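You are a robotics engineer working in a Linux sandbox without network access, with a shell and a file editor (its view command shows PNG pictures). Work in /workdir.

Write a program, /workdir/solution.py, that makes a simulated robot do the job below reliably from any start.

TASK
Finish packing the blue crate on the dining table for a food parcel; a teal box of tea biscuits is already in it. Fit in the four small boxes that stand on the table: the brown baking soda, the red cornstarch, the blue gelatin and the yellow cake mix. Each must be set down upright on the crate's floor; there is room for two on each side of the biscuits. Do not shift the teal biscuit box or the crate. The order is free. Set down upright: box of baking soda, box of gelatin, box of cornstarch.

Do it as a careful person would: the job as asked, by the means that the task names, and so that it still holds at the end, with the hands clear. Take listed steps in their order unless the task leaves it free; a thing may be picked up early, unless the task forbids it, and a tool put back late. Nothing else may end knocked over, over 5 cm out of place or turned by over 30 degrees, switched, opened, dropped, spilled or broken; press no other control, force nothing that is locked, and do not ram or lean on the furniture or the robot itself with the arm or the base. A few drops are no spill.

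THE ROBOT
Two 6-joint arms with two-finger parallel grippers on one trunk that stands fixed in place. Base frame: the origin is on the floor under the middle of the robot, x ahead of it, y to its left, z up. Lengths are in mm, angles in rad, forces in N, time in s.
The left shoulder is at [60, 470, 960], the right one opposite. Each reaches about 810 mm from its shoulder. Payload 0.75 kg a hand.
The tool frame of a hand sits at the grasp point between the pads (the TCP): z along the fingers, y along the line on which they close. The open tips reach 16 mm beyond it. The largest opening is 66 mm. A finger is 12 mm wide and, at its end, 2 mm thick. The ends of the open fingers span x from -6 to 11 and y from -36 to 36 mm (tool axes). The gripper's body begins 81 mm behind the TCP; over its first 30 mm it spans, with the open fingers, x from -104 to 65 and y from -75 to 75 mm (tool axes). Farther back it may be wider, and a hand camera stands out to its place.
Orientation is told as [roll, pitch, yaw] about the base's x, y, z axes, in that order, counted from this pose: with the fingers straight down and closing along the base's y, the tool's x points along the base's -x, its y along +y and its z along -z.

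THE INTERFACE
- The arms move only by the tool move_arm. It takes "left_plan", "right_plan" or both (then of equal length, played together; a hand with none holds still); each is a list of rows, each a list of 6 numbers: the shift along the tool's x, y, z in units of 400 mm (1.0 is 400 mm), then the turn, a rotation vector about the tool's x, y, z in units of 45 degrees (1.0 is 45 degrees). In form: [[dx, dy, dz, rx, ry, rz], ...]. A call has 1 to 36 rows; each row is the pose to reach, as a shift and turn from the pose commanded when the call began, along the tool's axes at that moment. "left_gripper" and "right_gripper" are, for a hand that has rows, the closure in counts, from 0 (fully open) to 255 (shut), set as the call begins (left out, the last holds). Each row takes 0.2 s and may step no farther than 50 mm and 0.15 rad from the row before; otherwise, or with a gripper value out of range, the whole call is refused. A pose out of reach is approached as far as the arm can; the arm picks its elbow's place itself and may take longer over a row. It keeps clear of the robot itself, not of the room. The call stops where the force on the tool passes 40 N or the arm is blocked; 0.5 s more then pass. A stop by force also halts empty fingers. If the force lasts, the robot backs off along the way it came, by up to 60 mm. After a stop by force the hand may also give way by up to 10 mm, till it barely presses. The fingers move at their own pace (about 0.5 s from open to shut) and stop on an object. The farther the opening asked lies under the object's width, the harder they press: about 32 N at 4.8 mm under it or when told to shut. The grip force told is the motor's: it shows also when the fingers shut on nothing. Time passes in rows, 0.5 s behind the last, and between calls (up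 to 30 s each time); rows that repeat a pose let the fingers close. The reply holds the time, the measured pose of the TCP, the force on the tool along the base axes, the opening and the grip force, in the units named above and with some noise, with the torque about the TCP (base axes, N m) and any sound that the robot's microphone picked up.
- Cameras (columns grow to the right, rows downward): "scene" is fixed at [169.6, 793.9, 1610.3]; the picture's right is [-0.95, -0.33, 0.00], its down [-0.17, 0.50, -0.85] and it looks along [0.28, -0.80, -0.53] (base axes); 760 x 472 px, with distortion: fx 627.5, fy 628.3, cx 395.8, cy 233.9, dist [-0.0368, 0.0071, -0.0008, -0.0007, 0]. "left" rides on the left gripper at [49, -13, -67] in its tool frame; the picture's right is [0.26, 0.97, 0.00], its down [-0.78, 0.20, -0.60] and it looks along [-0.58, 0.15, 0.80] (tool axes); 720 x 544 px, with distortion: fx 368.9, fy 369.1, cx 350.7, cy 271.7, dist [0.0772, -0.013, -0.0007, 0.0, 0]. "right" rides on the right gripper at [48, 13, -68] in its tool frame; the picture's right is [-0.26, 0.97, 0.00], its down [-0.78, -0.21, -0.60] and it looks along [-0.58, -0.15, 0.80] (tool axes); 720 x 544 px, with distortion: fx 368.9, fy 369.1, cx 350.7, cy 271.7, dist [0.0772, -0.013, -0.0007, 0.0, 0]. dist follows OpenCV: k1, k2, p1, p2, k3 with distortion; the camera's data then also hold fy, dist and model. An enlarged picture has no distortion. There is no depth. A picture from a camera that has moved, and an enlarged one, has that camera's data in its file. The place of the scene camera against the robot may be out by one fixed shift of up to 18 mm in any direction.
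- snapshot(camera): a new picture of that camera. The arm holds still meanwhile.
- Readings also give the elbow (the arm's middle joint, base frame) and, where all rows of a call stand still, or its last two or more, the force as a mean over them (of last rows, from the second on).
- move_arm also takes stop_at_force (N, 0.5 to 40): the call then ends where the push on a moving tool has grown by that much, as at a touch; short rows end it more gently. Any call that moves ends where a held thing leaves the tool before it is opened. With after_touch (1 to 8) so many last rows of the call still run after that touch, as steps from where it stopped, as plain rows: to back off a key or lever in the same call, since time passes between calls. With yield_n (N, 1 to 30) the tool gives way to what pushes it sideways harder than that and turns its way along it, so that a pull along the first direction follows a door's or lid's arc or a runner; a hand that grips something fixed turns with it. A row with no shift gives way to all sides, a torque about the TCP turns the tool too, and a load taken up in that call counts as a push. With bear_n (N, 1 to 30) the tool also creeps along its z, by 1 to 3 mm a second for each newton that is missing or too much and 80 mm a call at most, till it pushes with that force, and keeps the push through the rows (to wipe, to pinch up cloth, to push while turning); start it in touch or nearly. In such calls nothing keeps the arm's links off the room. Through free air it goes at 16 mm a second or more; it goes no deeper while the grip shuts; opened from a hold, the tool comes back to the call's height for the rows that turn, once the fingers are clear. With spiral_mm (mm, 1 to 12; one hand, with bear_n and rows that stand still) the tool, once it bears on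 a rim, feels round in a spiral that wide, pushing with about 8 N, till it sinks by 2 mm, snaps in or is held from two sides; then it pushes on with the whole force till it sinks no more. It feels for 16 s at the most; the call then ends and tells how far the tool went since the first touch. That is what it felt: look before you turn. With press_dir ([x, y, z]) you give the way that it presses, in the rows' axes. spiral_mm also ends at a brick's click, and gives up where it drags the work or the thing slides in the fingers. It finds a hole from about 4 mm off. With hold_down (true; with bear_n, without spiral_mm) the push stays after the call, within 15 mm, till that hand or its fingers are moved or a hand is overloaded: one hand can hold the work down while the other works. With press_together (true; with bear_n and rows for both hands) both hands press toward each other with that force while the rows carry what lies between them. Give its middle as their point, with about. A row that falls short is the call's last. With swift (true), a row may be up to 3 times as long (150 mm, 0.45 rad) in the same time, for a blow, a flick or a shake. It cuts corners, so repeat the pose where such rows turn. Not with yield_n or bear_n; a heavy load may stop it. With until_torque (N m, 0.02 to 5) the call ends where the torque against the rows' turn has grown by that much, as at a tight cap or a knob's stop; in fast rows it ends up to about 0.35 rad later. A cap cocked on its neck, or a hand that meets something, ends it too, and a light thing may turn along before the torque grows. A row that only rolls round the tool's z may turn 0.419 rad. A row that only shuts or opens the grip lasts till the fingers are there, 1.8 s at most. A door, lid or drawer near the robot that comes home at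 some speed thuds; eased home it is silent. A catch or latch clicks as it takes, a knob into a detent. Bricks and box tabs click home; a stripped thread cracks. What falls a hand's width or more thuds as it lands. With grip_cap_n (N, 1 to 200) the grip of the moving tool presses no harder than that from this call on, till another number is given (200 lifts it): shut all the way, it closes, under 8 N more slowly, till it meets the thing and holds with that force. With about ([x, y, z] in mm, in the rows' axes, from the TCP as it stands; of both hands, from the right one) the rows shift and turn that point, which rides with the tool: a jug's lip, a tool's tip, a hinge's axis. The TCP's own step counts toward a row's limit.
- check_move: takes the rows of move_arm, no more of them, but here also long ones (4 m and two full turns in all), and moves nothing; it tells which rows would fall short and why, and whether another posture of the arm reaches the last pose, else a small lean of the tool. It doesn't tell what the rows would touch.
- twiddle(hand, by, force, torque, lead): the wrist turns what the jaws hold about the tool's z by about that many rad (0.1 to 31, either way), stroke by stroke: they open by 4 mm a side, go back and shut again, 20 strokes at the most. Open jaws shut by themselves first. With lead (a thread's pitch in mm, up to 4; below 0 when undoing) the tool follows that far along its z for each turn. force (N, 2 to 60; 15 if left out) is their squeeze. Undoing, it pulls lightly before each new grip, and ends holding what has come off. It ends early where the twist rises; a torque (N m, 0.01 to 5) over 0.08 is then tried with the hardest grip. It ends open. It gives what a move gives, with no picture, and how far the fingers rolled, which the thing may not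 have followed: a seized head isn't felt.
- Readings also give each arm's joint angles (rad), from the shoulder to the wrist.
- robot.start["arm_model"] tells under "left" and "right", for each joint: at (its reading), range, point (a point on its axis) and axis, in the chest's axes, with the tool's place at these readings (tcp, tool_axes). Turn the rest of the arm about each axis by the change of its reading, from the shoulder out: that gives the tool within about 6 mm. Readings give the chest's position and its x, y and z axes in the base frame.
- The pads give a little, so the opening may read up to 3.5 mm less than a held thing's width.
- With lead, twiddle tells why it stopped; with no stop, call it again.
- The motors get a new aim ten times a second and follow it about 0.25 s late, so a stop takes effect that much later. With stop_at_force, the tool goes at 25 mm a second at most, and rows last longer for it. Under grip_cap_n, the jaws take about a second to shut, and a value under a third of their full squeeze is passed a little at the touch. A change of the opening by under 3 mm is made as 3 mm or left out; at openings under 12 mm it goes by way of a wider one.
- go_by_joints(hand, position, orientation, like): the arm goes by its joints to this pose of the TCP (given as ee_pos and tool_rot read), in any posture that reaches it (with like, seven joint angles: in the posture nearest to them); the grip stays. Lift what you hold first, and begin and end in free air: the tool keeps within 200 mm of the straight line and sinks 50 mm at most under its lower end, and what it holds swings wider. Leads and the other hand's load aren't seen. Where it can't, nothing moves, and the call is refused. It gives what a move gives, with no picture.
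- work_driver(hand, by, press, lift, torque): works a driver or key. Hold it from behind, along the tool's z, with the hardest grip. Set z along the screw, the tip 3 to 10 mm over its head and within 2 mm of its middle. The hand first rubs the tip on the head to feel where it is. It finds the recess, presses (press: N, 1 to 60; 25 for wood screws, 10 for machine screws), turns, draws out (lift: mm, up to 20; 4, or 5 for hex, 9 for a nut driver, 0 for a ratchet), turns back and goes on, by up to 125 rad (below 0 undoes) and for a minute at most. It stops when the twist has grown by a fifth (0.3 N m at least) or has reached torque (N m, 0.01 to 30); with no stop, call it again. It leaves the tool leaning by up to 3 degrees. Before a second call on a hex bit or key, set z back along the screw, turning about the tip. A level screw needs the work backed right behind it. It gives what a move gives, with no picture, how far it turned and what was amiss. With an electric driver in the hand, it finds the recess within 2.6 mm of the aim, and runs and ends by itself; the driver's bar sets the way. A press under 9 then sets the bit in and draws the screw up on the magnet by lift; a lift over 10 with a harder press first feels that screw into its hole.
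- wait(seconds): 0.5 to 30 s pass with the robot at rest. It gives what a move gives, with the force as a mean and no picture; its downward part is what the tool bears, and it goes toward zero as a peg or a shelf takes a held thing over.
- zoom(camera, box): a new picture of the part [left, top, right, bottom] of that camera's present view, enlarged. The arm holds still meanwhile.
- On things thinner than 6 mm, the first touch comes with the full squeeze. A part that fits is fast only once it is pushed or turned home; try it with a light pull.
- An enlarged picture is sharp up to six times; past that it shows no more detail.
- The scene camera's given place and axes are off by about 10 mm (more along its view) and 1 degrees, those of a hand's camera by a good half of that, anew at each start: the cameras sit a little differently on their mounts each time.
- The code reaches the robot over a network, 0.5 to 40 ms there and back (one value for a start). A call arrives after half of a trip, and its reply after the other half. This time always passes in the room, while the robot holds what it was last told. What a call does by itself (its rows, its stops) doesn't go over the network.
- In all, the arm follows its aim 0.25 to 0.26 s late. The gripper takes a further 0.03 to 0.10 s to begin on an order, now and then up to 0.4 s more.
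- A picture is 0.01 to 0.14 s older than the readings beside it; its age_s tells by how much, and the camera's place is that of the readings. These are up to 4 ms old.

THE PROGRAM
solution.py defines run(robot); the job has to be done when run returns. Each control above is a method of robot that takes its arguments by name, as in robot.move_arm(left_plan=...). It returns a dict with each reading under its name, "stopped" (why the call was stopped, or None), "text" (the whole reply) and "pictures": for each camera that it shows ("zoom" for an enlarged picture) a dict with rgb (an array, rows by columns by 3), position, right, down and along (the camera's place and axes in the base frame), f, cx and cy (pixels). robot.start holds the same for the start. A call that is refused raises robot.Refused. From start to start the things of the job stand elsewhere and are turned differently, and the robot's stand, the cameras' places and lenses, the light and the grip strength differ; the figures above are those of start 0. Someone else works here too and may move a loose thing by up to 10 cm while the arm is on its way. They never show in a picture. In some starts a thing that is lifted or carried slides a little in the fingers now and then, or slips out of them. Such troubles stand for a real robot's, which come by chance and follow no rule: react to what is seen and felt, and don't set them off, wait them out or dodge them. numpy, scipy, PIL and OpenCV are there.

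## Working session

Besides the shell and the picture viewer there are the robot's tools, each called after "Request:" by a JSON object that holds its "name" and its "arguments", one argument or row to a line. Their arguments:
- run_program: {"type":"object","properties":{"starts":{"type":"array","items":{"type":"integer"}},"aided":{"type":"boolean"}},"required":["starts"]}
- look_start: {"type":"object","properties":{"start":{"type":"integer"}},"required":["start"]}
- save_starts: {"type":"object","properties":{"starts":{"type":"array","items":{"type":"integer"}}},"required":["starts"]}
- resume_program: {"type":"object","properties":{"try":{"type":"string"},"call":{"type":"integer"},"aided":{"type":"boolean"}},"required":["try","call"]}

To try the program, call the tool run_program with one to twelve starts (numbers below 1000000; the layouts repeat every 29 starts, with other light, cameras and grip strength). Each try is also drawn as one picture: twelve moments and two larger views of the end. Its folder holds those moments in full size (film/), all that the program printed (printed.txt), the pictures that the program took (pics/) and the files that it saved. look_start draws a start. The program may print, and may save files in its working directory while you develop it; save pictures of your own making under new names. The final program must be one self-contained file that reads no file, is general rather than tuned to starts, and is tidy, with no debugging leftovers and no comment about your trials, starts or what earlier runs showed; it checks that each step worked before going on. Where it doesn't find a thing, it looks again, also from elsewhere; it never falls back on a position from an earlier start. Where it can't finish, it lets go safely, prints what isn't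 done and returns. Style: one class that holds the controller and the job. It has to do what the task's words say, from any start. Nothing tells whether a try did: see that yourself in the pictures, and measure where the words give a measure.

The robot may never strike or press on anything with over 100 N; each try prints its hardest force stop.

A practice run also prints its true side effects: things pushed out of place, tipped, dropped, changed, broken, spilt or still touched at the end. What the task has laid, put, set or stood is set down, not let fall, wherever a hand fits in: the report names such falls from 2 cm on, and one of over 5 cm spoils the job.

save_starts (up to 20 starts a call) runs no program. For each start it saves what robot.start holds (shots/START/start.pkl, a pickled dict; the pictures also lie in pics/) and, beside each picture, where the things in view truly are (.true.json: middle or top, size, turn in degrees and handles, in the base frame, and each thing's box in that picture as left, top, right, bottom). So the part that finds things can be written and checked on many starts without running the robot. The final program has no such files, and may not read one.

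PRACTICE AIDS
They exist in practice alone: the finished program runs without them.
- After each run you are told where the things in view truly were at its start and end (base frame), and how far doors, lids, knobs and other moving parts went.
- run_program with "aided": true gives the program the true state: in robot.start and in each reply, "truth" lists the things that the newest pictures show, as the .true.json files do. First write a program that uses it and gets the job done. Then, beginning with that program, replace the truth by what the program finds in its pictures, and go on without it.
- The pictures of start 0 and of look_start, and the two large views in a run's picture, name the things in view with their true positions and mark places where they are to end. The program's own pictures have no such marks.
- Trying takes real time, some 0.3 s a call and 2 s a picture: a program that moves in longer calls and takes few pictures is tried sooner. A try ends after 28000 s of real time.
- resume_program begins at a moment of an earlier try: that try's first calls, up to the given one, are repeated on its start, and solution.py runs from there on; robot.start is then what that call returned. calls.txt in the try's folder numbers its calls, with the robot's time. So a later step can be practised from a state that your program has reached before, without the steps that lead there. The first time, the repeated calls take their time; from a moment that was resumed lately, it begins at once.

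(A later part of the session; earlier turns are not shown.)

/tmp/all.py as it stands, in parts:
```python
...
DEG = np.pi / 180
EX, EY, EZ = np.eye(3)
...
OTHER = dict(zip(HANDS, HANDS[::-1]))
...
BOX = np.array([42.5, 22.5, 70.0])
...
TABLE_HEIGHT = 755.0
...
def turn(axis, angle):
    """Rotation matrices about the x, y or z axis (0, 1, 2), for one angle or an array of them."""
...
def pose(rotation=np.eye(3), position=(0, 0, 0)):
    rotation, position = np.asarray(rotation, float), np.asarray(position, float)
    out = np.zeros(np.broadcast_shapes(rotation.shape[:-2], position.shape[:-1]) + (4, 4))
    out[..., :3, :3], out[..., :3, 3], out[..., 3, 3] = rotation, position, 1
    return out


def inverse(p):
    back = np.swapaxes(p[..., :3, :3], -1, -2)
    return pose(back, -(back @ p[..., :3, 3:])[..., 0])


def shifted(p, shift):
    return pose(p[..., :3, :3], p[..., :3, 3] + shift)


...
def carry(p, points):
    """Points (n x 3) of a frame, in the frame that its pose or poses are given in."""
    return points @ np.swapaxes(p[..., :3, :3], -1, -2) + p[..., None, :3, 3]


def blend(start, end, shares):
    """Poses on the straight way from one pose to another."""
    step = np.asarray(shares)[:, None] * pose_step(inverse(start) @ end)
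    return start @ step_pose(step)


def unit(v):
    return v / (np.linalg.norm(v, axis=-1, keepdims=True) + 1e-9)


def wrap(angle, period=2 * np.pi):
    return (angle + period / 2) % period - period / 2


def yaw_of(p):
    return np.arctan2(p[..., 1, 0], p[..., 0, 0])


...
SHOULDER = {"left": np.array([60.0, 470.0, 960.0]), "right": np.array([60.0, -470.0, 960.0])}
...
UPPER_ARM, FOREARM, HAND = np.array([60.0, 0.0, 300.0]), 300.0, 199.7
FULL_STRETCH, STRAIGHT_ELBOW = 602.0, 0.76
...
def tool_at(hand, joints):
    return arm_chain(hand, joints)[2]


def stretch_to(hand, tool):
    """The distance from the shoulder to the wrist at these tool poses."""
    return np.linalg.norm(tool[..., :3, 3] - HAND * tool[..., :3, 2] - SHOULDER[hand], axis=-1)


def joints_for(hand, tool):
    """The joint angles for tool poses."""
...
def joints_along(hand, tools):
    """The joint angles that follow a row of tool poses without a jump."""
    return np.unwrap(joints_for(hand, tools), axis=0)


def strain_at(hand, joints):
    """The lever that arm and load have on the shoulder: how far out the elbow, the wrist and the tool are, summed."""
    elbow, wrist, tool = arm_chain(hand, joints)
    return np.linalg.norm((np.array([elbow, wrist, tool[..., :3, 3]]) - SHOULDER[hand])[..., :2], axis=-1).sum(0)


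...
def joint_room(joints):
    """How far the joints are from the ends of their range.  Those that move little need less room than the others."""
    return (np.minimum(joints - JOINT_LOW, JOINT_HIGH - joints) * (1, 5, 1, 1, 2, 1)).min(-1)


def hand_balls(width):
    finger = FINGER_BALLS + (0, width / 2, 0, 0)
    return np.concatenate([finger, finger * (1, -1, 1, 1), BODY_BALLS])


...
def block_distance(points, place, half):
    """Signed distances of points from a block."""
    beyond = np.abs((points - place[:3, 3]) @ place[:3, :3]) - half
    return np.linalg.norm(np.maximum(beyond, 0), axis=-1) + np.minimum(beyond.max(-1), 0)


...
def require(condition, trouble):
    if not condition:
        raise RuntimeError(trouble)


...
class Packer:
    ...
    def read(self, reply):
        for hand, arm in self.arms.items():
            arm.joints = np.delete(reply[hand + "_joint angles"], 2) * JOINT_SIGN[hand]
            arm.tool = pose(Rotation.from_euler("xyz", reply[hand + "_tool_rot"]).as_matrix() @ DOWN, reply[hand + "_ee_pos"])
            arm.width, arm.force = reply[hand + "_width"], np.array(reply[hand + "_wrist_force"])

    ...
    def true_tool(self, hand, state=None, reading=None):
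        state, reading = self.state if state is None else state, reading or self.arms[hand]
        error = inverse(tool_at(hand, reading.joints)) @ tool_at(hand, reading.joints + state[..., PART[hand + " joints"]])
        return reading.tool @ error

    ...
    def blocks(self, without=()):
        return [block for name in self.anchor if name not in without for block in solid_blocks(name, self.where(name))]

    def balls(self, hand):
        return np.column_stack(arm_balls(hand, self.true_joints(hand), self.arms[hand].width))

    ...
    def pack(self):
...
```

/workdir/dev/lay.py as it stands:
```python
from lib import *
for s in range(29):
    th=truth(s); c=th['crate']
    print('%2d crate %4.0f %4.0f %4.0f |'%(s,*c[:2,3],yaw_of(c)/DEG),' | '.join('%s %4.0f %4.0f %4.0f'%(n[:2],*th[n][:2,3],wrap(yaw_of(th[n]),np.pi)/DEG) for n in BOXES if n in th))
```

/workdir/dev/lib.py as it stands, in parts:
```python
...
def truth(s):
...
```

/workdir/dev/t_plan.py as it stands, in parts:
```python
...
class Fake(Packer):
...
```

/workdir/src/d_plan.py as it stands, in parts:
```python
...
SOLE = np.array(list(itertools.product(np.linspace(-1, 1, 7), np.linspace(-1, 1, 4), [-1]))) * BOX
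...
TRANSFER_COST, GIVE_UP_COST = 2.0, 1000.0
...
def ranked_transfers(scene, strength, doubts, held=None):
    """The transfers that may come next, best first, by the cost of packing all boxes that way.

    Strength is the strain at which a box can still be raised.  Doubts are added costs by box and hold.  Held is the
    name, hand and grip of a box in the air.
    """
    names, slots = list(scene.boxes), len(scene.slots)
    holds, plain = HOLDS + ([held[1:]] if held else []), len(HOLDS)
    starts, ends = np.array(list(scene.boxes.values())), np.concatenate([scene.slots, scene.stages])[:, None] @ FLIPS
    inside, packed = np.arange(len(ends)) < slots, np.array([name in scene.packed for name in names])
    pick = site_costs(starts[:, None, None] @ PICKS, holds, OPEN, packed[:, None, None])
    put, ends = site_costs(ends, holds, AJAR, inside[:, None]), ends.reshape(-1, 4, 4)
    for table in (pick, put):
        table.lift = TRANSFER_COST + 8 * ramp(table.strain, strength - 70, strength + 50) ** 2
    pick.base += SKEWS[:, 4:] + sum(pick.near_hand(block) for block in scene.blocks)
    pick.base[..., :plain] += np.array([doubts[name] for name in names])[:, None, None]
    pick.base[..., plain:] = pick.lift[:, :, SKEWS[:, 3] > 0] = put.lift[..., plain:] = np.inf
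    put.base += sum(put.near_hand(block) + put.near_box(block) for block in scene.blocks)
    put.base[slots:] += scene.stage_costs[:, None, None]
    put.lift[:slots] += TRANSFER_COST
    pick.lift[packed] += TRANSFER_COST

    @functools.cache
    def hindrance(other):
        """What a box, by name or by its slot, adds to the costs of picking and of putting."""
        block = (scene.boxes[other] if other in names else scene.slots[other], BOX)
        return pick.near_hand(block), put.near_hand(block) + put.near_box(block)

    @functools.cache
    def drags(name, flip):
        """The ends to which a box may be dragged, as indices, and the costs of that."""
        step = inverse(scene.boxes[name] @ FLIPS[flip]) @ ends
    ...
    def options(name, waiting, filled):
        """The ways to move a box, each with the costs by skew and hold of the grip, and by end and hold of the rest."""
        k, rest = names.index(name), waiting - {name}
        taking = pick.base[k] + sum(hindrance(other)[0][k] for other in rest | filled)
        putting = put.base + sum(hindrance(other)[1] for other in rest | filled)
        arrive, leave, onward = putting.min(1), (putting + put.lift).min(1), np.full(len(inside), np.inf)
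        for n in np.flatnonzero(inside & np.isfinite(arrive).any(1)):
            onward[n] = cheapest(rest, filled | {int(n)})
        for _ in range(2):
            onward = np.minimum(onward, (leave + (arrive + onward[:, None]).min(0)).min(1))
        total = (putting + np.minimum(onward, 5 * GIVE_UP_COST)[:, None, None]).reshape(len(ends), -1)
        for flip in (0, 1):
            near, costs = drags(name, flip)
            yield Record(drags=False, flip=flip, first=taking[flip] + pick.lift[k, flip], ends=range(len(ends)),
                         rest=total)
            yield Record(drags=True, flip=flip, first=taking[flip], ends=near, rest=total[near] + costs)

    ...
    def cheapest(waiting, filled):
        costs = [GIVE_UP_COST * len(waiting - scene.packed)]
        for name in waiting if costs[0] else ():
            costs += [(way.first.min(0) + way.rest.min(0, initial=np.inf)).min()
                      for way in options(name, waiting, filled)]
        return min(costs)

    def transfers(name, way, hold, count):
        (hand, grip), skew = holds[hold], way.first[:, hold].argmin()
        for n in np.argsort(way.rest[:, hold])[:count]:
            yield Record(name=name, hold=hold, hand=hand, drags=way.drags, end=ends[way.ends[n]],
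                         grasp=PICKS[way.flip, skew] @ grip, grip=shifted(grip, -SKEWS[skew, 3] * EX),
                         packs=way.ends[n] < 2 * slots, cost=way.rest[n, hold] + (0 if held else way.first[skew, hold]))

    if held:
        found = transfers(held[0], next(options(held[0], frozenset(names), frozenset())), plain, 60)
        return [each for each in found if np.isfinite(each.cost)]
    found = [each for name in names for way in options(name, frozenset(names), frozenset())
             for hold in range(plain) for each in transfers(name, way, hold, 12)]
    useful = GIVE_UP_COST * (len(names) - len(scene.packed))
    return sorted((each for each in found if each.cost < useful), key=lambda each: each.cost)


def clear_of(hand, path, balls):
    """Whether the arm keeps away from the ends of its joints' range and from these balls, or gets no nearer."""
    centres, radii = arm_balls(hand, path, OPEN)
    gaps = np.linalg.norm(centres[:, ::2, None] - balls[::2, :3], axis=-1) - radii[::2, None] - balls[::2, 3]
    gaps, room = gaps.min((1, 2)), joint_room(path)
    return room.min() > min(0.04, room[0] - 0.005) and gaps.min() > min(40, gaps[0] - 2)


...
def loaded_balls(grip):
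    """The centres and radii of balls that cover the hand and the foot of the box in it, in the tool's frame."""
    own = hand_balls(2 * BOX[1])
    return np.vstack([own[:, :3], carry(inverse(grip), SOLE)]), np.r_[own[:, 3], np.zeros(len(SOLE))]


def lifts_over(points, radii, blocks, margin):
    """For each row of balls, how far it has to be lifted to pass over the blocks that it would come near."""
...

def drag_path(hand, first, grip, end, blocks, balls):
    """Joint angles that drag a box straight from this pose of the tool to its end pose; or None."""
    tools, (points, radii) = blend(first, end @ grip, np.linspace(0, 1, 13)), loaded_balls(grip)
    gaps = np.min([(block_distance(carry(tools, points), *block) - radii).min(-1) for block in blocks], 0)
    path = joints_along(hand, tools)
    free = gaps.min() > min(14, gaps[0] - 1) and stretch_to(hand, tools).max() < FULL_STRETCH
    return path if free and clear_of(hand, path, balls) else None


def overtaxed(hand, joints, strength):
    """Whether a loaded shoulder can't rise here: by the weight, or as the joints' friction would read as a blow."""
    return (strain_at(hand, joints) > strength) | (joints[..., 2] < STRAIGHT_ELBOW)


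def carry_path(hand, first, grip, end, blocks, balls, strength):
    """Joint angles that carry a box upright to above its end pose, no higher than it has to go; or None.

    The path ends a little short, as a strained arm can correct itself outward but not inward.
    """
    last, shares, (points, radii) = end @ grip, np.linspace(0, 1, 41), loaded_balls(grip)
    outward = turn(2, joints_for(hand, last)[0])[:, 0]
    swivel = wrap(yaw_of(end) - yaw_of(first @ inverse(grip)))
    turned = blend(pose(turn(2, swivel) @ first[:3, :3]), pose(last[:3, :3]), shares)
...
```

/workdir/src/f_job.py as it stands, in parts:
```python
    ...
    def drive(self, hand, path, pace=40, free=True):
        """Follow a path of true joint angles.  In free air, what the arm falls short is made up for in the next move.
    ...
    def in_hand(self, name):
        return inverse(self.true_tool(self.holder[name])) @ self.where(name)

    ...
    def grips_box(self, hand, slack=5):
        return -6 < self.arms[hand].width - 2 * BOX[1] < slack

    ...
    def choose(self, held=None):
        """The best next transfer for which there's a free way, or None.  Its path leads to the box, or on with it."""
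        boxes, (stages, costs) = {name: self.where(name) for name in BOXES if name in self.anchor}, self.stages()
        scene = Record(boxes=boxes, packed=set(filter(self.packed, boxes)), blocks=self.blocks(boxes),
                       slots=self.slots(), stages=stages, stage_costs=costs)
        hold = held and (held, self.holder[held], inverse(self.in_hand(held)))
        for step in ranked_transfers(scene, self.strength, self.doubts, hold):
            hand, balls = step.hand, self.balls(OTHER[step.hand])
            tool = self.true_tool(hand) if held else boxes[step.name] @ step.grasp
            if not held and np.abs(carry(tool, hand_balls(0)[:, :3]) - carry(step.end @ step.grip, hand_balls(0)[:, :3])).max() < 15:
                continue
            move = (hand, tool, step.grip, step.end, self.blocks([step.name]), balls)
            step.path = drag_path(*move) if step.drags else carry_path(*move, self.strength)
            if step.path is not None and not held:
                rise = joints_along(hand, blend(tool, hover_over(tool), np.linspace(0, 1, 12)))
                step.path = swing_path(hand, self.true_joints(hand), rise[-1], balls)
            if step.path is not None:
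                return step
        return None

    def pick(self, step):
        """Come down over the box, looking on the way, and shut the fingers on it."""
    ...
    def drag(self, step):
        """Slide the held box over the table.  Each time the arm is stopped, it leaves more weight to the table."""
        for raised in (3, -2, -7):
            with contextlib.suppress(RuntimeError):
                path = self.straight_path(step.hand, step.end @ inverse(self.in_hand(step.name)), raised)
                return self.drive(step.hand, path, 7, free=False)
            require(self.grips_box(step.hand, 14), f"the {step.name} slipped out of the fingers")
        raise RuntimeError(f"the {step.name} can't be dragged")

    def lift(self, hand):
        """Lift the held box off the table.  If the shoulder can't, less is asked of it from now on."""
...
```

```bash
cd /workdir; python - <<'EOF'
import re
f='src/d_plan.py'; s=open(f).read()
a=s.index('def carry_path(')
s=s[:a]+'''def carry_tracks(hand, first, last, swivel):
    """Ways of the tool from one pose to another: straight, bowed, and with a dip that keeps the wrist bent."""
    shares = np.linspace(0, 1, 41)
    turned, bow = blend(pose(turn(2, swivel) @ first[:3, :3]), pose(last[:3, :3]), shares), np.sin(np.pi * shares)
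    for dip, pull, pivot in itertools.product((0, 12 * DEG, 24 * DEG), (0, 40, 90, -40), (0, -HAND)):
        axes = turn(2, swivel * (shares - 1)) @ turned[:, :3, :3] @ turn(1, dip * bow)
        track = np.linspace(*carry(np.array([first, last]), pivot * EZ[None])[:, 0], len(shares))
        track += pull * bow[:, None] * unit((SHOULDER[hand] - track) * (1, 1, 0))
        yield pose(axes, track - pivot * axes[..., 2])


def carry_path(hand, first, grip, end, blocks, balls, strength):
    """Joint angles that carry a box to above its end pose, no higher than it has to go; or None.

    The path ends a little short, as a strained arm can correct itself outward but not inward.
    """
    last, (points, radii), shares = end @ grip, loaded_balls(grip), np.linspace(0, 1, 9)
    short, swivel = 6 * turn(2, joints_for(hand, last)[0])[:, 0], wrap(yaw_of(end) - yaw_of(first @ inverse(grip)))
    strength, fallback = max(strength, strain_at(hand, joints_for(hand, first))) + 10, None
    for margin in (20, 14, 8):
        for tools in carry_tracks(hand, first, shifted(last, -short), swivel):
            moved = carry(tools, points)
            lifts = np.maximum(lifts_over(moved, radii, blocks, margin), TABLE_HEIGHT + 26 - moved[..., 2].min(-1))
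            heights = tools[:, 2, 3] + np.maximum(lifts, 0)
            heights = np.max([heights, np.r_[heights[1:], 0], np.r_[0, heights[:-1]]], 0)
            tools[:, 2, 3] = np.minimum(np.maximum.accumulate(heights), np.maximum.accumulate(heights[::-1])[::-1])
            tools = np.concatenate([blend(first, tools[0], shares), tools, blend(shifted(tools[-1], short), last, shares)])
            path, stretch = joints_along(hand, tools), stretch_to(hand, tools[len(shares):]).max()
            steps = np.diff(path, axis=0)
            hard = (strain_at(hand, path[1:]) > strength) | overtaxed(hand, path[1:], strength) & (steps[:, 2] > 0)
            if np.minimum(steps[hard, 1], 0).sum() > -0.5 * DEG and stretch < FULL_STRETCH - 3 and clear_of(hand, path, balls):
                if stretch < max(585, stretch_to(hand, last) + 8):
                    return path[:-len(shares)]
                fallback = path[:-len(shares)] if fallback is None else fallback
    return fallback
'''
open(f,'w').write(s)
f='src/f_job.py'; s=open(f).read()
old=s[s.index("            if not held and np.abs(carry(tool, hand_balls(0)"):s.index("            move = (hand, tool, step.grip")]
s=s.replace(old,'''            if not held and np.abs(carry(inverse(boxes[step.name]) @ step.end, SOLE)[:, :2] / BOX[:2]).max() < 1.6:
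                continue
''')
open(f,'w').write(s)
EOF
cd dev;  (timeout 560 python t_plan.py 0 2 | cut -c1-500 > /tmp/m0.txt) & (timeout 560 python t_plan.py 1 2 | cut -c1-500 > /tmp/m1.txt); wait; sort -n /tmp/m0.txt /tmp/m1.txt
```

```text
0   1/8s q5 9 cost 19.7 | ca R72>IN(74,37,60) 542/547 150/154 | ba R72>drag(72,-216,45) 572/451 156/129 | ba R64>IN(74,-60,0) 460/510 128/143 | co R15>IN(-74,-50,0) 410/520 95/128 | ge L72>IN(-74,37,-60) 524/499 146/144
1   3/16s q5 12 cost 16.0 | ca L45>tab(-96,192,30) 446/543 114/137 | ca R72>IN(74,37,60) 525/547 148/154 | co R64>IN(74,-60,0) 415/510 104/143 | ba R30>IN(-74,-50,0) 511/478 131/122 | ge L55>IN(-74,37,-60) 458/528 125/147
2   2/10s q5 22 cost 10.4 | ca R64>IN(74,50,0) 562/480 147/133 | co R0>IN(-74,-50,0) 329/457 64/105 | ba R30>IN(74,-37,60) 409/492 93/126 | ge L45>IN(-74,37,-60) 478/534 128/145
3   2/9s q5 9 cost 12.2 | ca L55>IN(-74,-37,-60) 514/554 135/154 | co R64>IN(74,50,0) 438/550 105/151 | ba R55>IN(74,-37,60) 354/495 100/136 | ge L64>IN(-74,60,0) 535/550 142/147
4   2/10s q5 17 cost 10.4 | ba R72>IN(74,-50,0) 497/543 143/150 | co R30>IN(-74,-50,0) 350/520 83/132 | ge L55>IN(74,37,-60) 545/541 141/149 | ca L30>IN(-74,37,-60) 461/495 113/128
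5   2/10s q5 13 cost 13.6 | co R0>IN(-74,-50,0) 443/496 99/117 | ba R55>IN(74,50,0) 397/526 109/143 | ca L30>tab(-72,192,-90) 460/521 114/133 | ca R45>IN(74,-37,60) 546/499 144/133 | ge L64>tab(-72,192,-90) 533/464 146/128 | ge R45>IN(-74,50,0) 546/450 144/118
6   2/9s q5 28 cost 11.6 | ca R55>IN(74,50,0) 550/526 143/143 | co R0>IN(-74,-50,0) 461/496 104/117 | ba R30>IN(74,-37,60) 462/537 117/138 | ge L45>IN(-74,37,-60) 547/561 146/153
7  FAIL 1/34s q5 23 cost 23.5 | co R0>IN(-74,-60,0) 427/491 94/115 | ca L30>tab(-72,192,-90) 442/521 112/133 | ca R55>IN(74,50,0) 527/526 142/143 | ge L64>drag(-48,192,-105) 552/531 150/139 | ge R45>IN(74,-37,60) 539/499 144/133 | ge R30>IN(74,-37,60) 542/537 138/138 | ge R30>IN(74,-37,60) 542/537 138/138 | co R64>IN(-74,50,0) 334/424 94/117 | ge R55>IN(74,-37,60) 481/479 130/131 | ge R64>IN(74,-37,60) 467/465 129/130 | ge R45>IN(74,-37,60) 503/499 133/133 | ge R55>IN(74,-37,60) 481/479 130/131 
8   3/11s q5 14 cost 12.2 | ba R64>IN(74,50,0) 468/550 122/151 | ca L55>IN(-74,-37,-60) 440/554 113/154 | co R45>IN(74,-37,60) 368/517 85/139 | ge L64>IN(-74,60,0) 497/550 137/147
9   2/14s q5 13 cost 13.6 | co R0>IN(-74,-50,0) 403/496 87/117 | ca L30>tab(-72,192,-90) 424/521 107/133 | ca R55>IN(74,50,0) 527/526 142/143 | ba R30>IN(74,-37,60) 540/537 139/138 | ge L64>tab(-72,192,-90) 533/464 146/128 | ge R45>IN(-74,50,0) 546/450 144/118
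10   1/6s q5 11 cost 14.3 | co R72>IN(74,37,60) 312/570 94/160 | ba R64>IN(74,-60,0) 449/542 128/150 | ca L55>IN(-74,-37,-60) 383/545 107/152 | ge L72>IN(-74,60,0) 525/522 147/142
11   1/5s q5 11 cost 22.0 | ba R72>IN(74,37,60) 531/570 150/160 | co R64>IN(74,-60,0) 322/542 94/150 | ca L55>IN(-74,-37,-60) 500/545 124/152 | ge L64sk23>drag(24,192,-75) 561/500 151/136 | ge L72>IN(-74,60,0) 510/522 139/142
12   2/8s q5 14 cost 12.1 | co R64>IN(74,50,0) 392/550 97/151 | ba R45>IN(74,-37,60) 508/517 137/139 | ca L55>IN(-74,-37,-60) 416/554 111/154 | ge L64>IN(-74,60,0) 497/550 137/147
13   2/6s q5 13 cost 18.9 | ca L72>IN(74,-37,-60) 449/570 117/160 | ge L72>IN(74,60,0) 566/534 152/149 | co R55>IN(-74,37,60) 387/545 104/152 | ba R64>IN(-74,-60,0) 386/527 111/142
14   2/9s q5 9 cost 18.4 | ca L72>IN(-74,60,0) 527/566 138/153 | ca R72>IN(74,37,60) 495/547 135/154 | co R55>IN(74,-60,0) 336/525 95/144 | ba R45>IN(-74,-50,0) 520/442 140/118 | ge L72>IN(-74,37,-60) 524/499 146/144
15   2/9s q5 16 cost 13.0 | ba R45>IN(74,-50,0) 529/513 143/137 | co R0>IN(-74,-50,0) 460/525 104/125 | ca L45>IN(-74,37,-60) 463/521 118/142 | ge L72>IN(74,37,-60) 488/571 137/161
16   2/8s q5 19 cost 12.0 | ca R64>IN(74,50,0) 538/513 146/142 | co R0>IN(-74,-50,0) 426/496 94/117 | ba R30>IN(74,-37,60) 462/537 117/138 | ge L45>IN(-74,37,-60) 490/561 132/153
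17   1/5s q5 13 cost 13.3 | co R0>IN(-74,-60,0) 447/491 100/115 | ca L55>IN(-74,20,-60) 407/549 109/153 | ge R55>IN(74,60,0) 560/533 148/145 | ba R45>IN(74,-37,60) 510/499 137/133
18   3/15s q5 10 cost 29.4 | co R72>IN(74,37,60) 371/547 104/154 | ca L64>tab(-72,168,30) 432/572 119/146 | ca R64>IN(74,-60,0) 528/510 148/143 | ba R72sk-35>drag(72,-216,60) 568/476 154/130 | ba R45>IN(-74,-50,0) 525/442 136/118 | ge L55>IN(-74,37,-60) 438/528 119/147
19   1/5s q5 15 cost 19.3 | ca L72>IN(74,-37,-60) 496/570 128/160 | ge L55sk-15>drag(72,168,0) 571/472 151/131 | ge L64>IN(74,60,0) 476/542 134/150 | co R55>IN(-74,37,60) 403/545 111/152 | ba R64>IN(-74,-60,0) 502/527 140/142
20   2/12s q5 20 cost 14.4 | ca L45>tab(-24,168,0) 516/545 136/143 | ca R64>IN(74,50,0) 552/513 148/142 | co R0>IN(-74,-50,0) 400/496 86/117 | ba R30>IN(74,-37,60) 462/537 117/138 | ge L45>IN(-74,37,-60) 478/561 128/153
21   2/7s q5 14 cost 12.0 | co R55>IN(74,37,60) 303/527 84/145 | ba R64>IN(74,-60,0) 397/472 114/133 | ge L55>IN(-74,-37,-60) 503/554 130/154 | ca L64>IN(-74,60,0) 411/550 113/147
22   2/11s q5 22 cost 10.0 | ba R45>IN(74,50,0) 538/511 134/136 | co R0>IN(-74,-50,0) 342/457 68/105 | ca R30>IN(74,-37,60) 526/492 135/126 | ge L45>IN(-74,37,-60) 533/534 140/145
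23   2/6s q5 9 cost 15.3 | co R72>IN(74,37,60) 473/570 122/160 | ba R64>IN(74,-60,0) 449/542 128/150 | ca L55>IN(-74,-37,-60) 329/545 93/152 | ge L72>IN(-74,60,0) 540/522 148/142
24   3/18s q5 13 cost 13.6 | ba R55>IN(74,50,0) 460/526 121/143 | ca L30>tab(-72,192,-90) 430/521 107/133 | co R0>IN(-74,-50,0) 408/496 89/117 | ca R45>IN(74,-37,60) 546/499 144/133 | ge L64>tab(-72,192,-90) 533/464 146/128 | ge R45>IN(-74,50,0) 546/450 144/118
25   4/24s q5 10 cost 23.4 | ca L45>tab(-96,192,30) 451/543 116/137 | ca R72>IN(74,37,60) 525/547 148/154 | ba R72sk-23>drag(72,-336,60) 572/505 150/134 | ba R64>IN(74,-60,0) 515/510 135/143 | co R15>IN(-74,-50,0) 423/520 94/128 | ge L72>IN(-74,37,-60) 448/499 130/144
26   3/10s q5 9 cost 10.6 | ba R55>IN(74,-50,0) 546/526 141/143 | co R15>IN(-74,-50,0) 435/517 102/127 | ca L30>IN(-74,37,-60) 458/531 113/138 | ge L64>IN(74,37,-60) 463/552 129/155
27   2/15s q5 9 cost 22.0 | ca L45>tab(-96,192,30) 429/543 108/137 | ca R72>IN(74,37,60) 525/547 148/154 | ba R72sk-15>drag(72,-240,60) 579/485 150/132 | ba R64>IN(74,-60,0) 499/510 134/143 | co R15>IN(-74,-50,0) 458/520 109/128 | ge L55>IN(-74,37,-60) 536/528 134/147
28   2/12s q5 18 cost 15.5 | co R0>IN(-74,-50,0) 429/496 95/117 | ba R30>IN(74,-37,60) 414/537 104/138 | ge R55sk-15>drag(-48,192,90) 552/529 152/143 | ge R55>IN(74,60,0) 545/533 146/145 | ca L45>IN(-74,37,-60) 434/561 110/153
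```

```bash
cd /workdir/dev; cat > t_why.py <<'EOF'
from t_plan import *
import t_plan, lib
G=lib.__dict__
orig=G['carry_path']; cnt=[0]
def spy(hand, first, grip, end, blocks, balls, strength):
    r=orig(hand, first, grip, end, blocks, balls, strength)
    if r is None and cnt[0]<int(sys.argv[2]):
        cnt[0]+=1
        b=first@inverse(grip)
        print('REJ',hand,'lean %.0f'%(np.arccos(min(1,-grip[2,2]))/DEG),'from',b[:2,3],'%.0f'%(yaw_of(b)/DEG),'to',end[:2,3]-C[:2,3],'%.0f'%(yaw_of(end)/DEG),'strain %.0f stretch %.0f'%(strain_at(hand,joints_for(hand,end@grip)),stretch_to(hand,end@grip)))
        for z in (0,112): print('  ',joints_for(hand,shifted(first,z*EZ))/DEG,joints_for(hand,shifted(end@grip,z*EZ))/DEG)
    if cnt[0]>=int(sys.argv[2]): raise SystemExit
    return r
G['carry_path']=spy
s=int(sys.argv[1]); d=pickle.load(open(f'../shots/{s%29}/start.pkl','rb'))
p=Fake(Record(start=d,Refused=KeyError)); p.th=truth(s); p.trace=[]; p.q5=9; p.slow=0; C=p.th['crate']; print('crate',C[:3,3],yaw_of(C)/DEG)
try: p.pack()
finally: print(p.trace)
EOF
timeout 100 python t_why.py 7 6; python lay.py | cut -c1-200
```

```text
crate [ 530. -150.  805.] 0.0
REJ left lean 55 from [416.  78.] -40 to [-74.2  20. ] -60 strain 1527 stretch 549
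   [ -51.4   21.2  118.1  145.2   16.5 -152.9] [-55.5  50.2  61.6 -15.5  13.8  17.7]
   [-51.4   7.5 111.8  56.5  11.2 -62.6] [-55.5  43.2  52.7  -7.5  29.4   9.1]
REJ left lean 72 from [582.9  32.6] -73 to [-74.2  37. ] -60 strain 1460 stretch 505
   [-27.9  51.2  71.  -98.1  42.9 118.2] [ -54.2   47.2   78.4 -162.1   18.3  164.8]
   [-27.9  40.6  67.9 -83.3  42.7  98.1] [ -54.2   36.2   75.2 -120.7    6.4  122.6]
['cost 23.5', 'co R0>IN(-74,-60,0) 427/491 94/115', 'ca L30>tab(-72,192,-90) 442/521 112/133', 'ca R55>IN(74,50,0) 527/526 142/143', 'ge L64>drag(-48,192,-105) 552/531 150/139', 'ge R45>IN(74,-37,60) 539/499 144/133', 'ge R30>IN(74,-37,60) 542/537 138/138', 'ge R30>IN(74,-37,60) 542/537 138/138', 'co R64>IN(-74,50,0) 334/424 94/117', 'ge R55>IN(74,-37,60) 481/479 130/131', 'ge R64>IN(74,-37,60) 467/465 129/130', 'ge R45>IN(74,-37,60) 503/499 133/133', 'ge R55>IN(74,-37,60) 481/479 130/131', 'ge R64>IN(74,-37,60) 467/465 129/130', 'ge R45>IN(74,-37,60) 503/499 133/133', 'ge R30>IN(74,-37,60) 542/537 138/138', 'ge R55>IN(74,-37,60) 481/479 130/131', 'co R15>IN(-74,50,0) 523/517 126/127', 'co R45>IN(-74,50,0) 454/450 117/118', 'co R30>IN(-74,50,0) 486/481 121/122', 'co R55>IN(-74,50,0) 437/434 116/117', 'ge R64>IN(74,-37,60) 467/465 129/130', 'ge R45>IN(74,-37,60) 503/499 133/133', 'ge R30>IN(74,-37,60) 542/537 138/138', 'ge R55>IN(74,-37,60) 481/479 130/131', 'co R15>IN(-74,50,0) 523/517 126/127', 'co R45>IN(-74,50,0) 454/450 117/118', 'co R30>IN(-74,50,0) 486/481 121/122', 'co R55>IN(-74,50,0) 437/434 116/117', 'co R64>IN(-74,50,0) 425/424 116/117', 'ge R64>IN(74,-37,60) 467/465 129/130']
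 0 crate  580 -100    0 | ba  757 -353   51 | co  447 -270    6 | ge  650  120    0 | ca  493   76  -87
 1 crate  580 -100    0 | ba  660 -422    8 | co  472 -318  -90 | ge  593  213    6 | ca  483  165   13
 2 crate  480 -150    0 | ba  452 -390  -90 | co  349 -413   14 | ge  534   96  -16 | ca  400   70    0
 3 crate  530 -100    0 | ba  556 -340    0 | co  460 -424  -86 | ge  635  216  -76 | ca  503   67   86
 4 crate  530    0    0 | ba  720 -262    6 | co  424 -268   -1 | ge  619  215  -82 | ca  476  176   13
 5 crate  530 -150    0 | ba  582 -362  -18 | co  458 -343   50 | ge  600   70    0 | ca  429  112    0
 6 crate  530 -150    0 | ba  600 -370    0 | co  485 -361  -78 | ge  654  154  -52 | ca  402   56    2
 7 crate  530 -150    0 | ba  674 -316  -85 | co  442 -350    0 | ge  581   32  -81 | ca  416   78  -40
 8 crate  530 -100    0 | ba  579 -375  -51 | co  406 -386  -87 | ge  600  120    0 | ca  459  169   84
 9 crate  530 -150    0 | ba  681 -362   19 | co  424 -381   -2 | ge  600   70    0 | ca  427  113  -47
10 crate  580  -50    0 | ba  650 -270    0 | co  500 -270    0 | ge  686  168  -53 | ca  561  262  -37
11 crate  580  -50    0 | ba  719 -209   -2 | co  500 -270    0 | ge  637  113   80 | ca  517  246   50
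12 crate  530 -100    0 | ba  695 -345   19 | co  398 -262  -74 | ge  600  120    0 | ca  450  120    0
13 crate  580   50    0 | ba  586 -280    1 | co  436 -148   82 | ge  693  226  -77 | ca  497  232   87
14 crate  580 -100    0 | ba  698 -317    0 | co  523 -299    5 | ge  685  189    7 | ca  534  121   81
15 crate  530 -100    0 | ba  696 -257   18 | co  481 -359   12 | ge  600  120    0 | ca  501  181  -87
16 crate  530 -150    0 | ba  600 -370    0 | co  459 -419  -82 | ge  558   90  -50 | ca  531    0    4
17 crate  530 -150    0 | ba  685 -327   -6 | co  468 -362   14 | ge  503   12   -9 | ca  402   75  -88
18 crate  580 -100    0 | ba  732 -309  -87 | co  543 -421  -39 | ge  589  252    9 | ca  500  120    0
19 crate  580   50    0 | ba  650 -170    0 | co  549 -228   53 | ge  679  208   40 | ca  556  257  -90
20 crate  530 -150    0 | ba  600 -370    0 | co  428 -404   85 | ge  566  128  -18 | ca  514   50   -5
21 crate  530 -100    0 | ba  599 -276    3 | co  476 -305   45 | ge  569  221  -85 | ca  476  129    0
22 crate  480 -150    0 | ba  618 -439   75 | co  365 -404  -89 | ge  550   70    0 | ca  414   33   45
23 crate  580  -50    0 | ba  650 -270    0 | co  533 -276  -90 | ge  680  192  -71 | ca  499  263  -42
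24 crate  530 -150    0 | ba  607 -403  -42 | co  439 -504    4 | ge  600   70    0 | ca  479  193   -4
25 crate  580 -100    0 | ba  697 -451   85 | co  457 -410  -78 | ge  658  244   -6 | ca  458  122  -89
26 crate  530  -50    0 | ba  638 -276  -41 | co  513 -376   -7 | ge  600  170    0 | ca  450  142    6
27 crate  580 -100    0 | ba  685 -353   89 | co  518 -304    1 | ge  563  232   48 | ca  457  179   17
28 crate  530 -150    0 | ba  560 -499    4 | co  450 -370    0 | ge  582   22   80 | ca  456  171   17
```

```bash
cd /workdir/dev; cat > t_why2.py <<'EOF'
from t_plan import *
import t_plan, lib
G=lib.__dict__
orig=G['ranked_transfers']; cnt=[0]
def spy(scene,strength,doubts,held=None):
    r=orig(scene,strength,doubts,held)
    if len(p.trace)>=int(sys.argv[2]):
        print('RANK',held and held[0],p.trace[-1])
        for s in r[:6]: print('  ',s.name,s.hand,'%.0f'%(np.arccos(min(1,-s.grip[2,2]))/DEG),s.drags,s.packs,(s.end-C)[:2,3],'%.0f cost %.2f'%(yaw_of(s.end)/DEG,s.cost))
        cnt[0]+=1
        if cnt[0]>3: raise SystemExit
    return r
G['ranked_transfers']=spy
for fn in ('swing_path','carry_path','drag_path'):
    def mk(fn):
        o=G[fn]
        def w(*a):
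            r=o(*a)
            if r is None: print('   none from',fn, a[0], (a[1]/DEG,a[2]/DEG) if fn=='swing_path' else '')
            return r
        return w
    G[fn]=mk(fn)
s=int(sys.argv[1]); d=pickle.load(open(f'../shots/{s%29}/start.pkl','rb'))
p=Fake(Record(start=d,Refused=KeyError)); p.th=truth(s); p.trace=[]; p.q5=9; p.slow=0; C=p.th['crate']; print('crate',C[:3,3],yaw_of(C)/DEG)
try: p.pack()
finally: print(p.trace)
EOF
timeout 100 python t_why2.py 7 5
```

```text
crate [ 530. -150.  805.] 0.0
   none from drag_path right 
   none from drag_path right 
   none from drag_path right 
   none from drag_path right 
   none from drag_path right 
   none from drag_path right 
   none from drag_path right 
   none from drag_path right 
   none from carry_path left 
   none from drag_path right 
   none from drag_path right 
   none from drag_path right 
   none from drag_path right 
   none from drag_path right 
   none from drag_path right 
   none from drag_path right 
   none from carry_path left 
   none from drag_path right 
   none from drag_path right 
RANK None ge L64>drag(-48,192,-105) 552/531 150/139
   gelatin right 45 False True [ 74.2 -37. ] 60 cost 13.28
   baking soda right 64 True False [  72. -168.] 30 cost 13.80
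   baking soda right 64 True False [  48. -168.] 90 cost 13.84
   baking soda right 64 True False [  48. -168.] 30 cost 13.87
   baking soda right 72 True False [  48. -168.] 90 cost 13.90
   gelatin right 45 False True [-74.2  50. ] 0 cost 13.93
RANK gelatin ge L64>drag(-48,192,-105) 552/531 150/139
   gelatin right 45 False True [ 74.2 -37. ] 60 cost 11.23
   gelatin right 45 False True [-74.2  50. ] 0 cost 11.88
   gelatin right 45 False True [-74.2  28. ] 0 cost 12.09
   gelatin right 45 False True [-74.2  60. ] 0 cost 12.17
   gelatin right 45 False False [-72. 216.] 60 cost 13.29
   gelatin right 45 False False [-48. 192.] 60 cost 13.29
RANK None ge R45>IN(74,-37,60) 539/499 144/133
   baking soda right 64 True False [  72. -168.] 30 cost 11.04
   baking soda right 64 True False [  48. -168.] 30 cost 11.15
   baking soda right 64 True False [  48. -168.] 90 cost 11.20
   baking soda right 64 True False [  24. -168.] 90 cost 11.22
   baking soda right 72 True False [  48. -168.] 90 cost 11.26
   baking soda right 72 True False [  24. -168.] 90 cost 11.28
   none from drag_path right 
   none from drag_path right 
   none from drag_path right 
   none from drag_path right 
   none from drag_path right 
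   none from drag_path right 
   none from drag_path right 
   none from drag_path right 
   none from drag_path right 
   none from drag_path right 
   none from drag_path right 
   none from drag_path right 
   none from drag_path right 
   none from drag_path right 
   none from drag_path right 
   none from drag_path right 
   none from drag_path right 
   none from drag_path right 
   none from drag_path right 
   none from drag_path right 
   none from drag_path right 
   none from drag_path right 
   none from drag_path right 
   none from drag_path right 
   none from drag_path right 
   none from drag_path right 
   none from drag_path right 
   none from drag_path right 
   none from drag_path right 
   none from drag_path right 
   none from drag_path right 
   none from drag_path right 
   none from drag_path right 
   none from drag_path right 
   none from drag_path right 
   none from drag_path right 
   none from drag_path right 
   none from drag_path right 
   none from drag_path right 
   none from drag_path right 
   none from drag_path right 
   none from drag_path right 
   none from drag_path right 
   none from drag_path right 
   none from drag_path right 
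   none from drag_path right 
   none from drag_path right 
   none from drag_path right 
RANK gelatin ge R45>IN(74,-37,60) 539/499 144/133
   gelatin right 30 False True [ 74.2 -37. ] 60 cost 11.31
   gelatin right 30 False True [ 74.2 -50. ] 0 cost 11.69
   gelatin right 30 False True [-74.2  37. ] 60 cost 11.70
   gelatin right 30 False True [-74.2  37. ] 120 cost 11.84
   gelatin right 30 False True [-74.2  50. ] 0 cost 11.85
   gelatin right 30 False True [-74.2  28. ] 0 cost 12.01
['cost 23.5', 'co R0>IN(-74,-60,0) 427/491 94/115', 'ca L30>tab(-72,192,-90) 442/521 112/133', 'ca R55>IN(74,50,0) 527/526 142/143', 'ge L64>drag(-48,192,-105) 552/531 150/139', 'ge R45>IN(74,-37,60) 539/499 144/133']
```

```bash
cd /workdir/dev; cat > t_why3.py <<'EOF'
from t_plan import *
import t_plan, lib
G=lib.__dict__
o=G['drag_path']; cnt=[0]
def w(hand, first, grip, end, blocks, balls):
    r=o(hand, first, grip, end, blocks, balls)
    if r is None and len(p.trace)>=int(sys.argv[2]):
        tools, (points, radii) = blend(first, end @ grip, np.linspace(0, 1, 13)), loaded_balls(grip)
        gaps = np.min([(block_distance(carry(tools, points), *block) - radii).min(-1) for block in blocks], 0)
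        path = joints_along(hand, tools); b=first@inverse(grip)
        print((b-C)[:2,3],'%.0f'%(yaw_of(b)/DEG),(end-C)[:2,3],'%.0f'%(yaw_of(end)/DEG),'gaps',gaps.round(0),'stretch',stretch_to(hand,tools).max().round(),'clear',clear_of(hand,path,balls),joint_room(path).min().round(2))
        cnt[0]+=1
        if cnt[0]>12: raise SystemExit
    return r
G['drag_path']=w
s=int(sys.argv[1]); d=pickle.load(open(f'../shots/{s%29}/start.pkl','rb'))
p=Fake(Record(start=d,Refused=KeyError)); p.th=truth(s); p.trace=[]; p.q5=9; p.slow=0; C=p.th['crate']; print('crate',C[:3,3],yaw_of(C)/DEG)
try: p.pack()
finally: print(p.trace)
EOF
timeout 100 python t_why3.py 7 6
```

```text
crate [ 530. -150.  805.] 0.0
[ 157.2 -157.7] 72 [  72. -168.] 30 gaps [22. 18. 15. 13. 12. 12. 14. 15. 17. 19. 22. 24. 27.] stretch 561.0 clear True 0.35
[ 157.2 -157.7] 72 [  48. -168.] 30 gaps [22. 17. 13. 11. 11. 12. 14. 15. 17. 19. 22. 24. 27.] stretch 561.0 clear True 0.29
[ 157.2 -157.7] 72 [  48. -168.] 90 gaps [22. 14. 12. 13. 14. 16. 17. 18. 19. 21. 22. 24. 25.] stretch 561.0 clear True 0.94
[ 157.2 -157.7] 72 [  24. -168.] 90 gaps [22. 13. 12. 13. 14. 16. 17. 18. 19. 21. 22. 24. 26.] stretch 561.0 clear True 0.89
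[ 157.2 -157.7] 72 [  48. -168.] 90 gaps [22. 14. 12. 13. 14. 16. 17. 18. 19. 21. 22. 24. 26.] stretch 559.0 clear True 0.9
[ 157.2 -157.7] 72 [  24. -168.] 90 gaps [22. 13. 12. 13. 14. 16. 17. 18. 19. 21. 22. 24. 26.] stretch 559.0 clear True 0.83
[ 157.2 -157.7] 72 [  24. -168.] 30 gaps [22. 15. 11. 10. 11. 12. 14. 15. 17. 19. 22. 24. 27.] stretch 561.0 clear True 0.24
[ 157.2 -157.7] 72 [  48. -168.] 30 gaps [22. 17. 13. 11. 11. 12. 14. 15. 17. 19. 22. 24. 27.] stretch 566.0 clear True 0.5
[ 157.2 -157.7] 72 [  72. -168.] 30 gaps [22. 18. 15. 13. 12. 12. 13. 15. 17. 19. 22. 24. 27.] stretch 559.0 clear True 0.21
[ 157.2 -157.7] 72 [  24. -168.] 30 gaps [22. 15. 11. 11. 11. 12. 14. 15. 17. 19. 22. 24. 27.] stretch 566.0 clear True 0.48
[ 157.2 -157.7] 72 [  72. -168.] 30 gaps [22. 18. 15. 13. 12. 12. 14. 15. 17. 19. 22. 24. 27.] stretch 566.0 clear True 0.46
[ 157.2 -157.7] 72 [  48. -168.] 90 gaps [22. 14. 12. 13. 14. 16. 17. 18. 20. 21. 22. 24. 26.] stretch 566.0 clear True 0.89
[ 157.2 -157.7] 72 [  24. -168.] 90 gaps [22. 13. 12. 13. 14. 16. 17. 18. 20. 21. 22. 24. 26.] stretch 566.0 clear True 0.89
['cost 23.5', 'co R0>IN(-74,-60,0) 427/491 94/115', 'ca L30>tab(-72,192,-90) 442/521 112/133', 'ca R55>IN(74,50,0) 527/526 142/143', 'ge L64>drag(-48,192,-105) 552/531 150/139', 'ge R45>IN(74,-37,60) 539/499 144/133']
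```

```bash
cd /workdir; python - <<'EOF'
f='src/d_plan.py'; s=open(f).read()
s=s.replace('''    """The transfers that may come next, best first, by the cost of packing all boxes that way.

    Strength is''','''    """Yields the transfers that may come next, best first, by the cost of packing all boxes that way.

    One that isn't taken counts as impossible for those after it.
    Strength is''')
s=s.replace('''    pick.lift[packed] += TRANSFER_COST

''','''    pick.lift[packed] += TRANSFER_COST
    refused = {name: np.zeros((len(ends), len(holds)), bool) for name in names}

''')
s=s.replace('''        putting = put.base + sum(hindrance(other)[1] for other in rest | filled)
''','''        putting = put.base + sum(hindrance(other)[1] for other in rest | filled)
        putting += 4 * refused[name].reshape(putting.shape)
''')
s=s.replace('''.reshape(len(ends), -1)
        for flip''','''.reshape(len(ends), -1)
        total[refused[name]] = np.inf
        for flip''')
s=s.replace('''drags=way.drags, end=ends[way.ends[n]],''','''drags=way.drags, site=way.ends[n], end=ends[way.ends[n]],''')
a=s.index("    if held:\n        found"); b=s.index("def clear_of")
s=s[:a]+'''    if held:
        found = transfers(held[0], next(options(held[0], frozenset(names), frozenset())), plain, 60)
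        yield from (each for each in found if np.isfinite(each.cost))
    for spread in () if held else (1.5, 1.5, 1.5, 3, 3, 6, 6, np.inf):
        cheapest.cache_clear()
        found = sorted((each for name in names for way in options(name, frozenset(names), frozenset())
                        for hold in range(plain) for each in transfers(name, way, hold, 12)), key=lambda each: each.cost)
        for each in found:
            if each.cost >= min(found[0].cost + spread, GIVE_UP_COST * (len(names) - len(scene.packed))):
                break
            yield each
            refused[each.name][each.site, each.hold] = True


'''+s[b:]
a=s.index("def drag_path"); b=s.index("def overtaxed")
s=s[:a]+'''def drag_path(hand, first, grip, end, blocks, balls):
    """Joint angles that drag a box from this pose of the tool to its end pose, straight or bowed; or None."""
    shares, (points, radii) = np.linspace(0, 1, 21), loaded_balls(grip)
    bow = np.sin(np.pi * shares ** 0.7)[:, None] * unit((SHOULDER[hand] - first[:3, 3]) * (1, 1, 0))
    for margin, pull in itertools.product((18, 11), (0, 15, 35)):
        tools = shifted(blend(first, end @ grip, shares), pull * bow)
        gaps = np.min([(block_distance(carry(tools, points), *block) - radii).min(-1) for block in blocks], 0)
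        path = joints_along(hand, tools)
        if (gaps.min() > min(margin, gaps[0] - 1) and stretch_to(hand, tools[2:]).max() < FULL_STRETCH
                and clear_of(hand, path, balls)):
            return path
    return None


'''+s[b:]
open(f,'w').write(s)
f='src/f_job.py'; s=open(f).read()
s=s.replace('''            if not held and np.abs(carry(inverse(boxes[step.name]) @ step.end, SOLE)[:, :2] / BOX[:2]).max() < 1.6:
                continue
''','''            gain = np.abs(carry(inverse(boxes[step.name]) @ step.end, SOLE) / BOX).max()
            if gain < 1.5 and not held and not step.packs:
                continue
''')
a=s.index("        for raised in (3, -2, -7):"); b=s.index("            require(self.grips_box(step.hand, 14), f\"the {step.name} slipped")
s=s[:a]+'''        hand = step.hand
        for raised in (3, -2, -7):
            path = drag_path(hand, self.true_tool(hand), inverse(self.in_hand(step.name)), step.end,
                             self.blocks([step.name]), self.balls(OTHER[hand]))
            if path is None:
                break
            with contextlib.suppress(RuntimeError):
                return self.drive(hand, joints_along(hand, shifted(tool_at(hand, path[1:]), raised * EZ)), 7, False)
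'''+s[b:].replace("self.grips_box(step.hand, 14), f\"the {step.name} slipped","self.grips_box(hand, 14), f\"the {step.name} slipped")
open(f,'w').write(s)
EOF
cd dev;  (timeout 560 python t_plan.py 0 2 | cut -c1-500 > /tmp/n0.txt) & (timeout 560 python t_plan.py 1 2 | cut -c1-500 > /tmp/n1.txt); wait; sort -n /tmp/m0.txt /tmp/m1.txt | sed 's/[0-9]*\/[0-9]*s//' > /tmp/ma; sort -n /tmp/n0.txt /tmp/n1.txt | sed 's/[0-9]*\/[0-9]*s//' > /tmp/mb; diff /tmp/ma /tmp/mb | grep '^>'; cut -c1-20 /tmp/n0.txt /tmp/n1.txt | tr '\n' ' '
```

```text
> 7    q5 13 cost 23.5 | ba R64sk-23>drag(48,-168,90) 561/523 147/132 | ba R55>IN(74,50,0) 521/526 130/143 | co R0>IN(-74,-60,0) 427/491 94/115 | ca L30>tab(-72,192,-90) 442/521 112/133 | ca R45>IN(74,-37,60) 546/499 144/133 | ge L55>IN(-74,20,-60) 549/549 148/153
0   2/8s q5 9 cost 1 2   2/10s q5 22 cost 4   2/10s q5 17 cost 6   2/10s q5 28 cost 8   3/12s q5 14 cost 10   2/6s q5 11 cost 12   2/8s q5 14 cost 14   2/9s q5 9 cost  16   2/8s q5 19 cost 18   3/16s q5 10 cos 20   2/13s q5 20 cos 22   3/12s q5 22 cos 24   3/20s q5 13 cos 26   3/11s q5 9 cost 28   3/13s q5 18 cos 1   3/16s q5 12 cost 3   2/9s q5 9 cost 1 5   2/11s q5 13 cost 7   1/10s q5 13 cost 9   2/15s q5 13 cost 11   1/5s q5 11 cost 13   1/7s q5 13 cost 15   2/9s q5 16 cost 17   1/5s q5 13 cost 19   1/5s q5 15 cost 21   2/8s q5 14 cost 23   2/8s q5 9 cost  25   4/26s q5 10 cos 27   3/16s q5 9 cost 
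```

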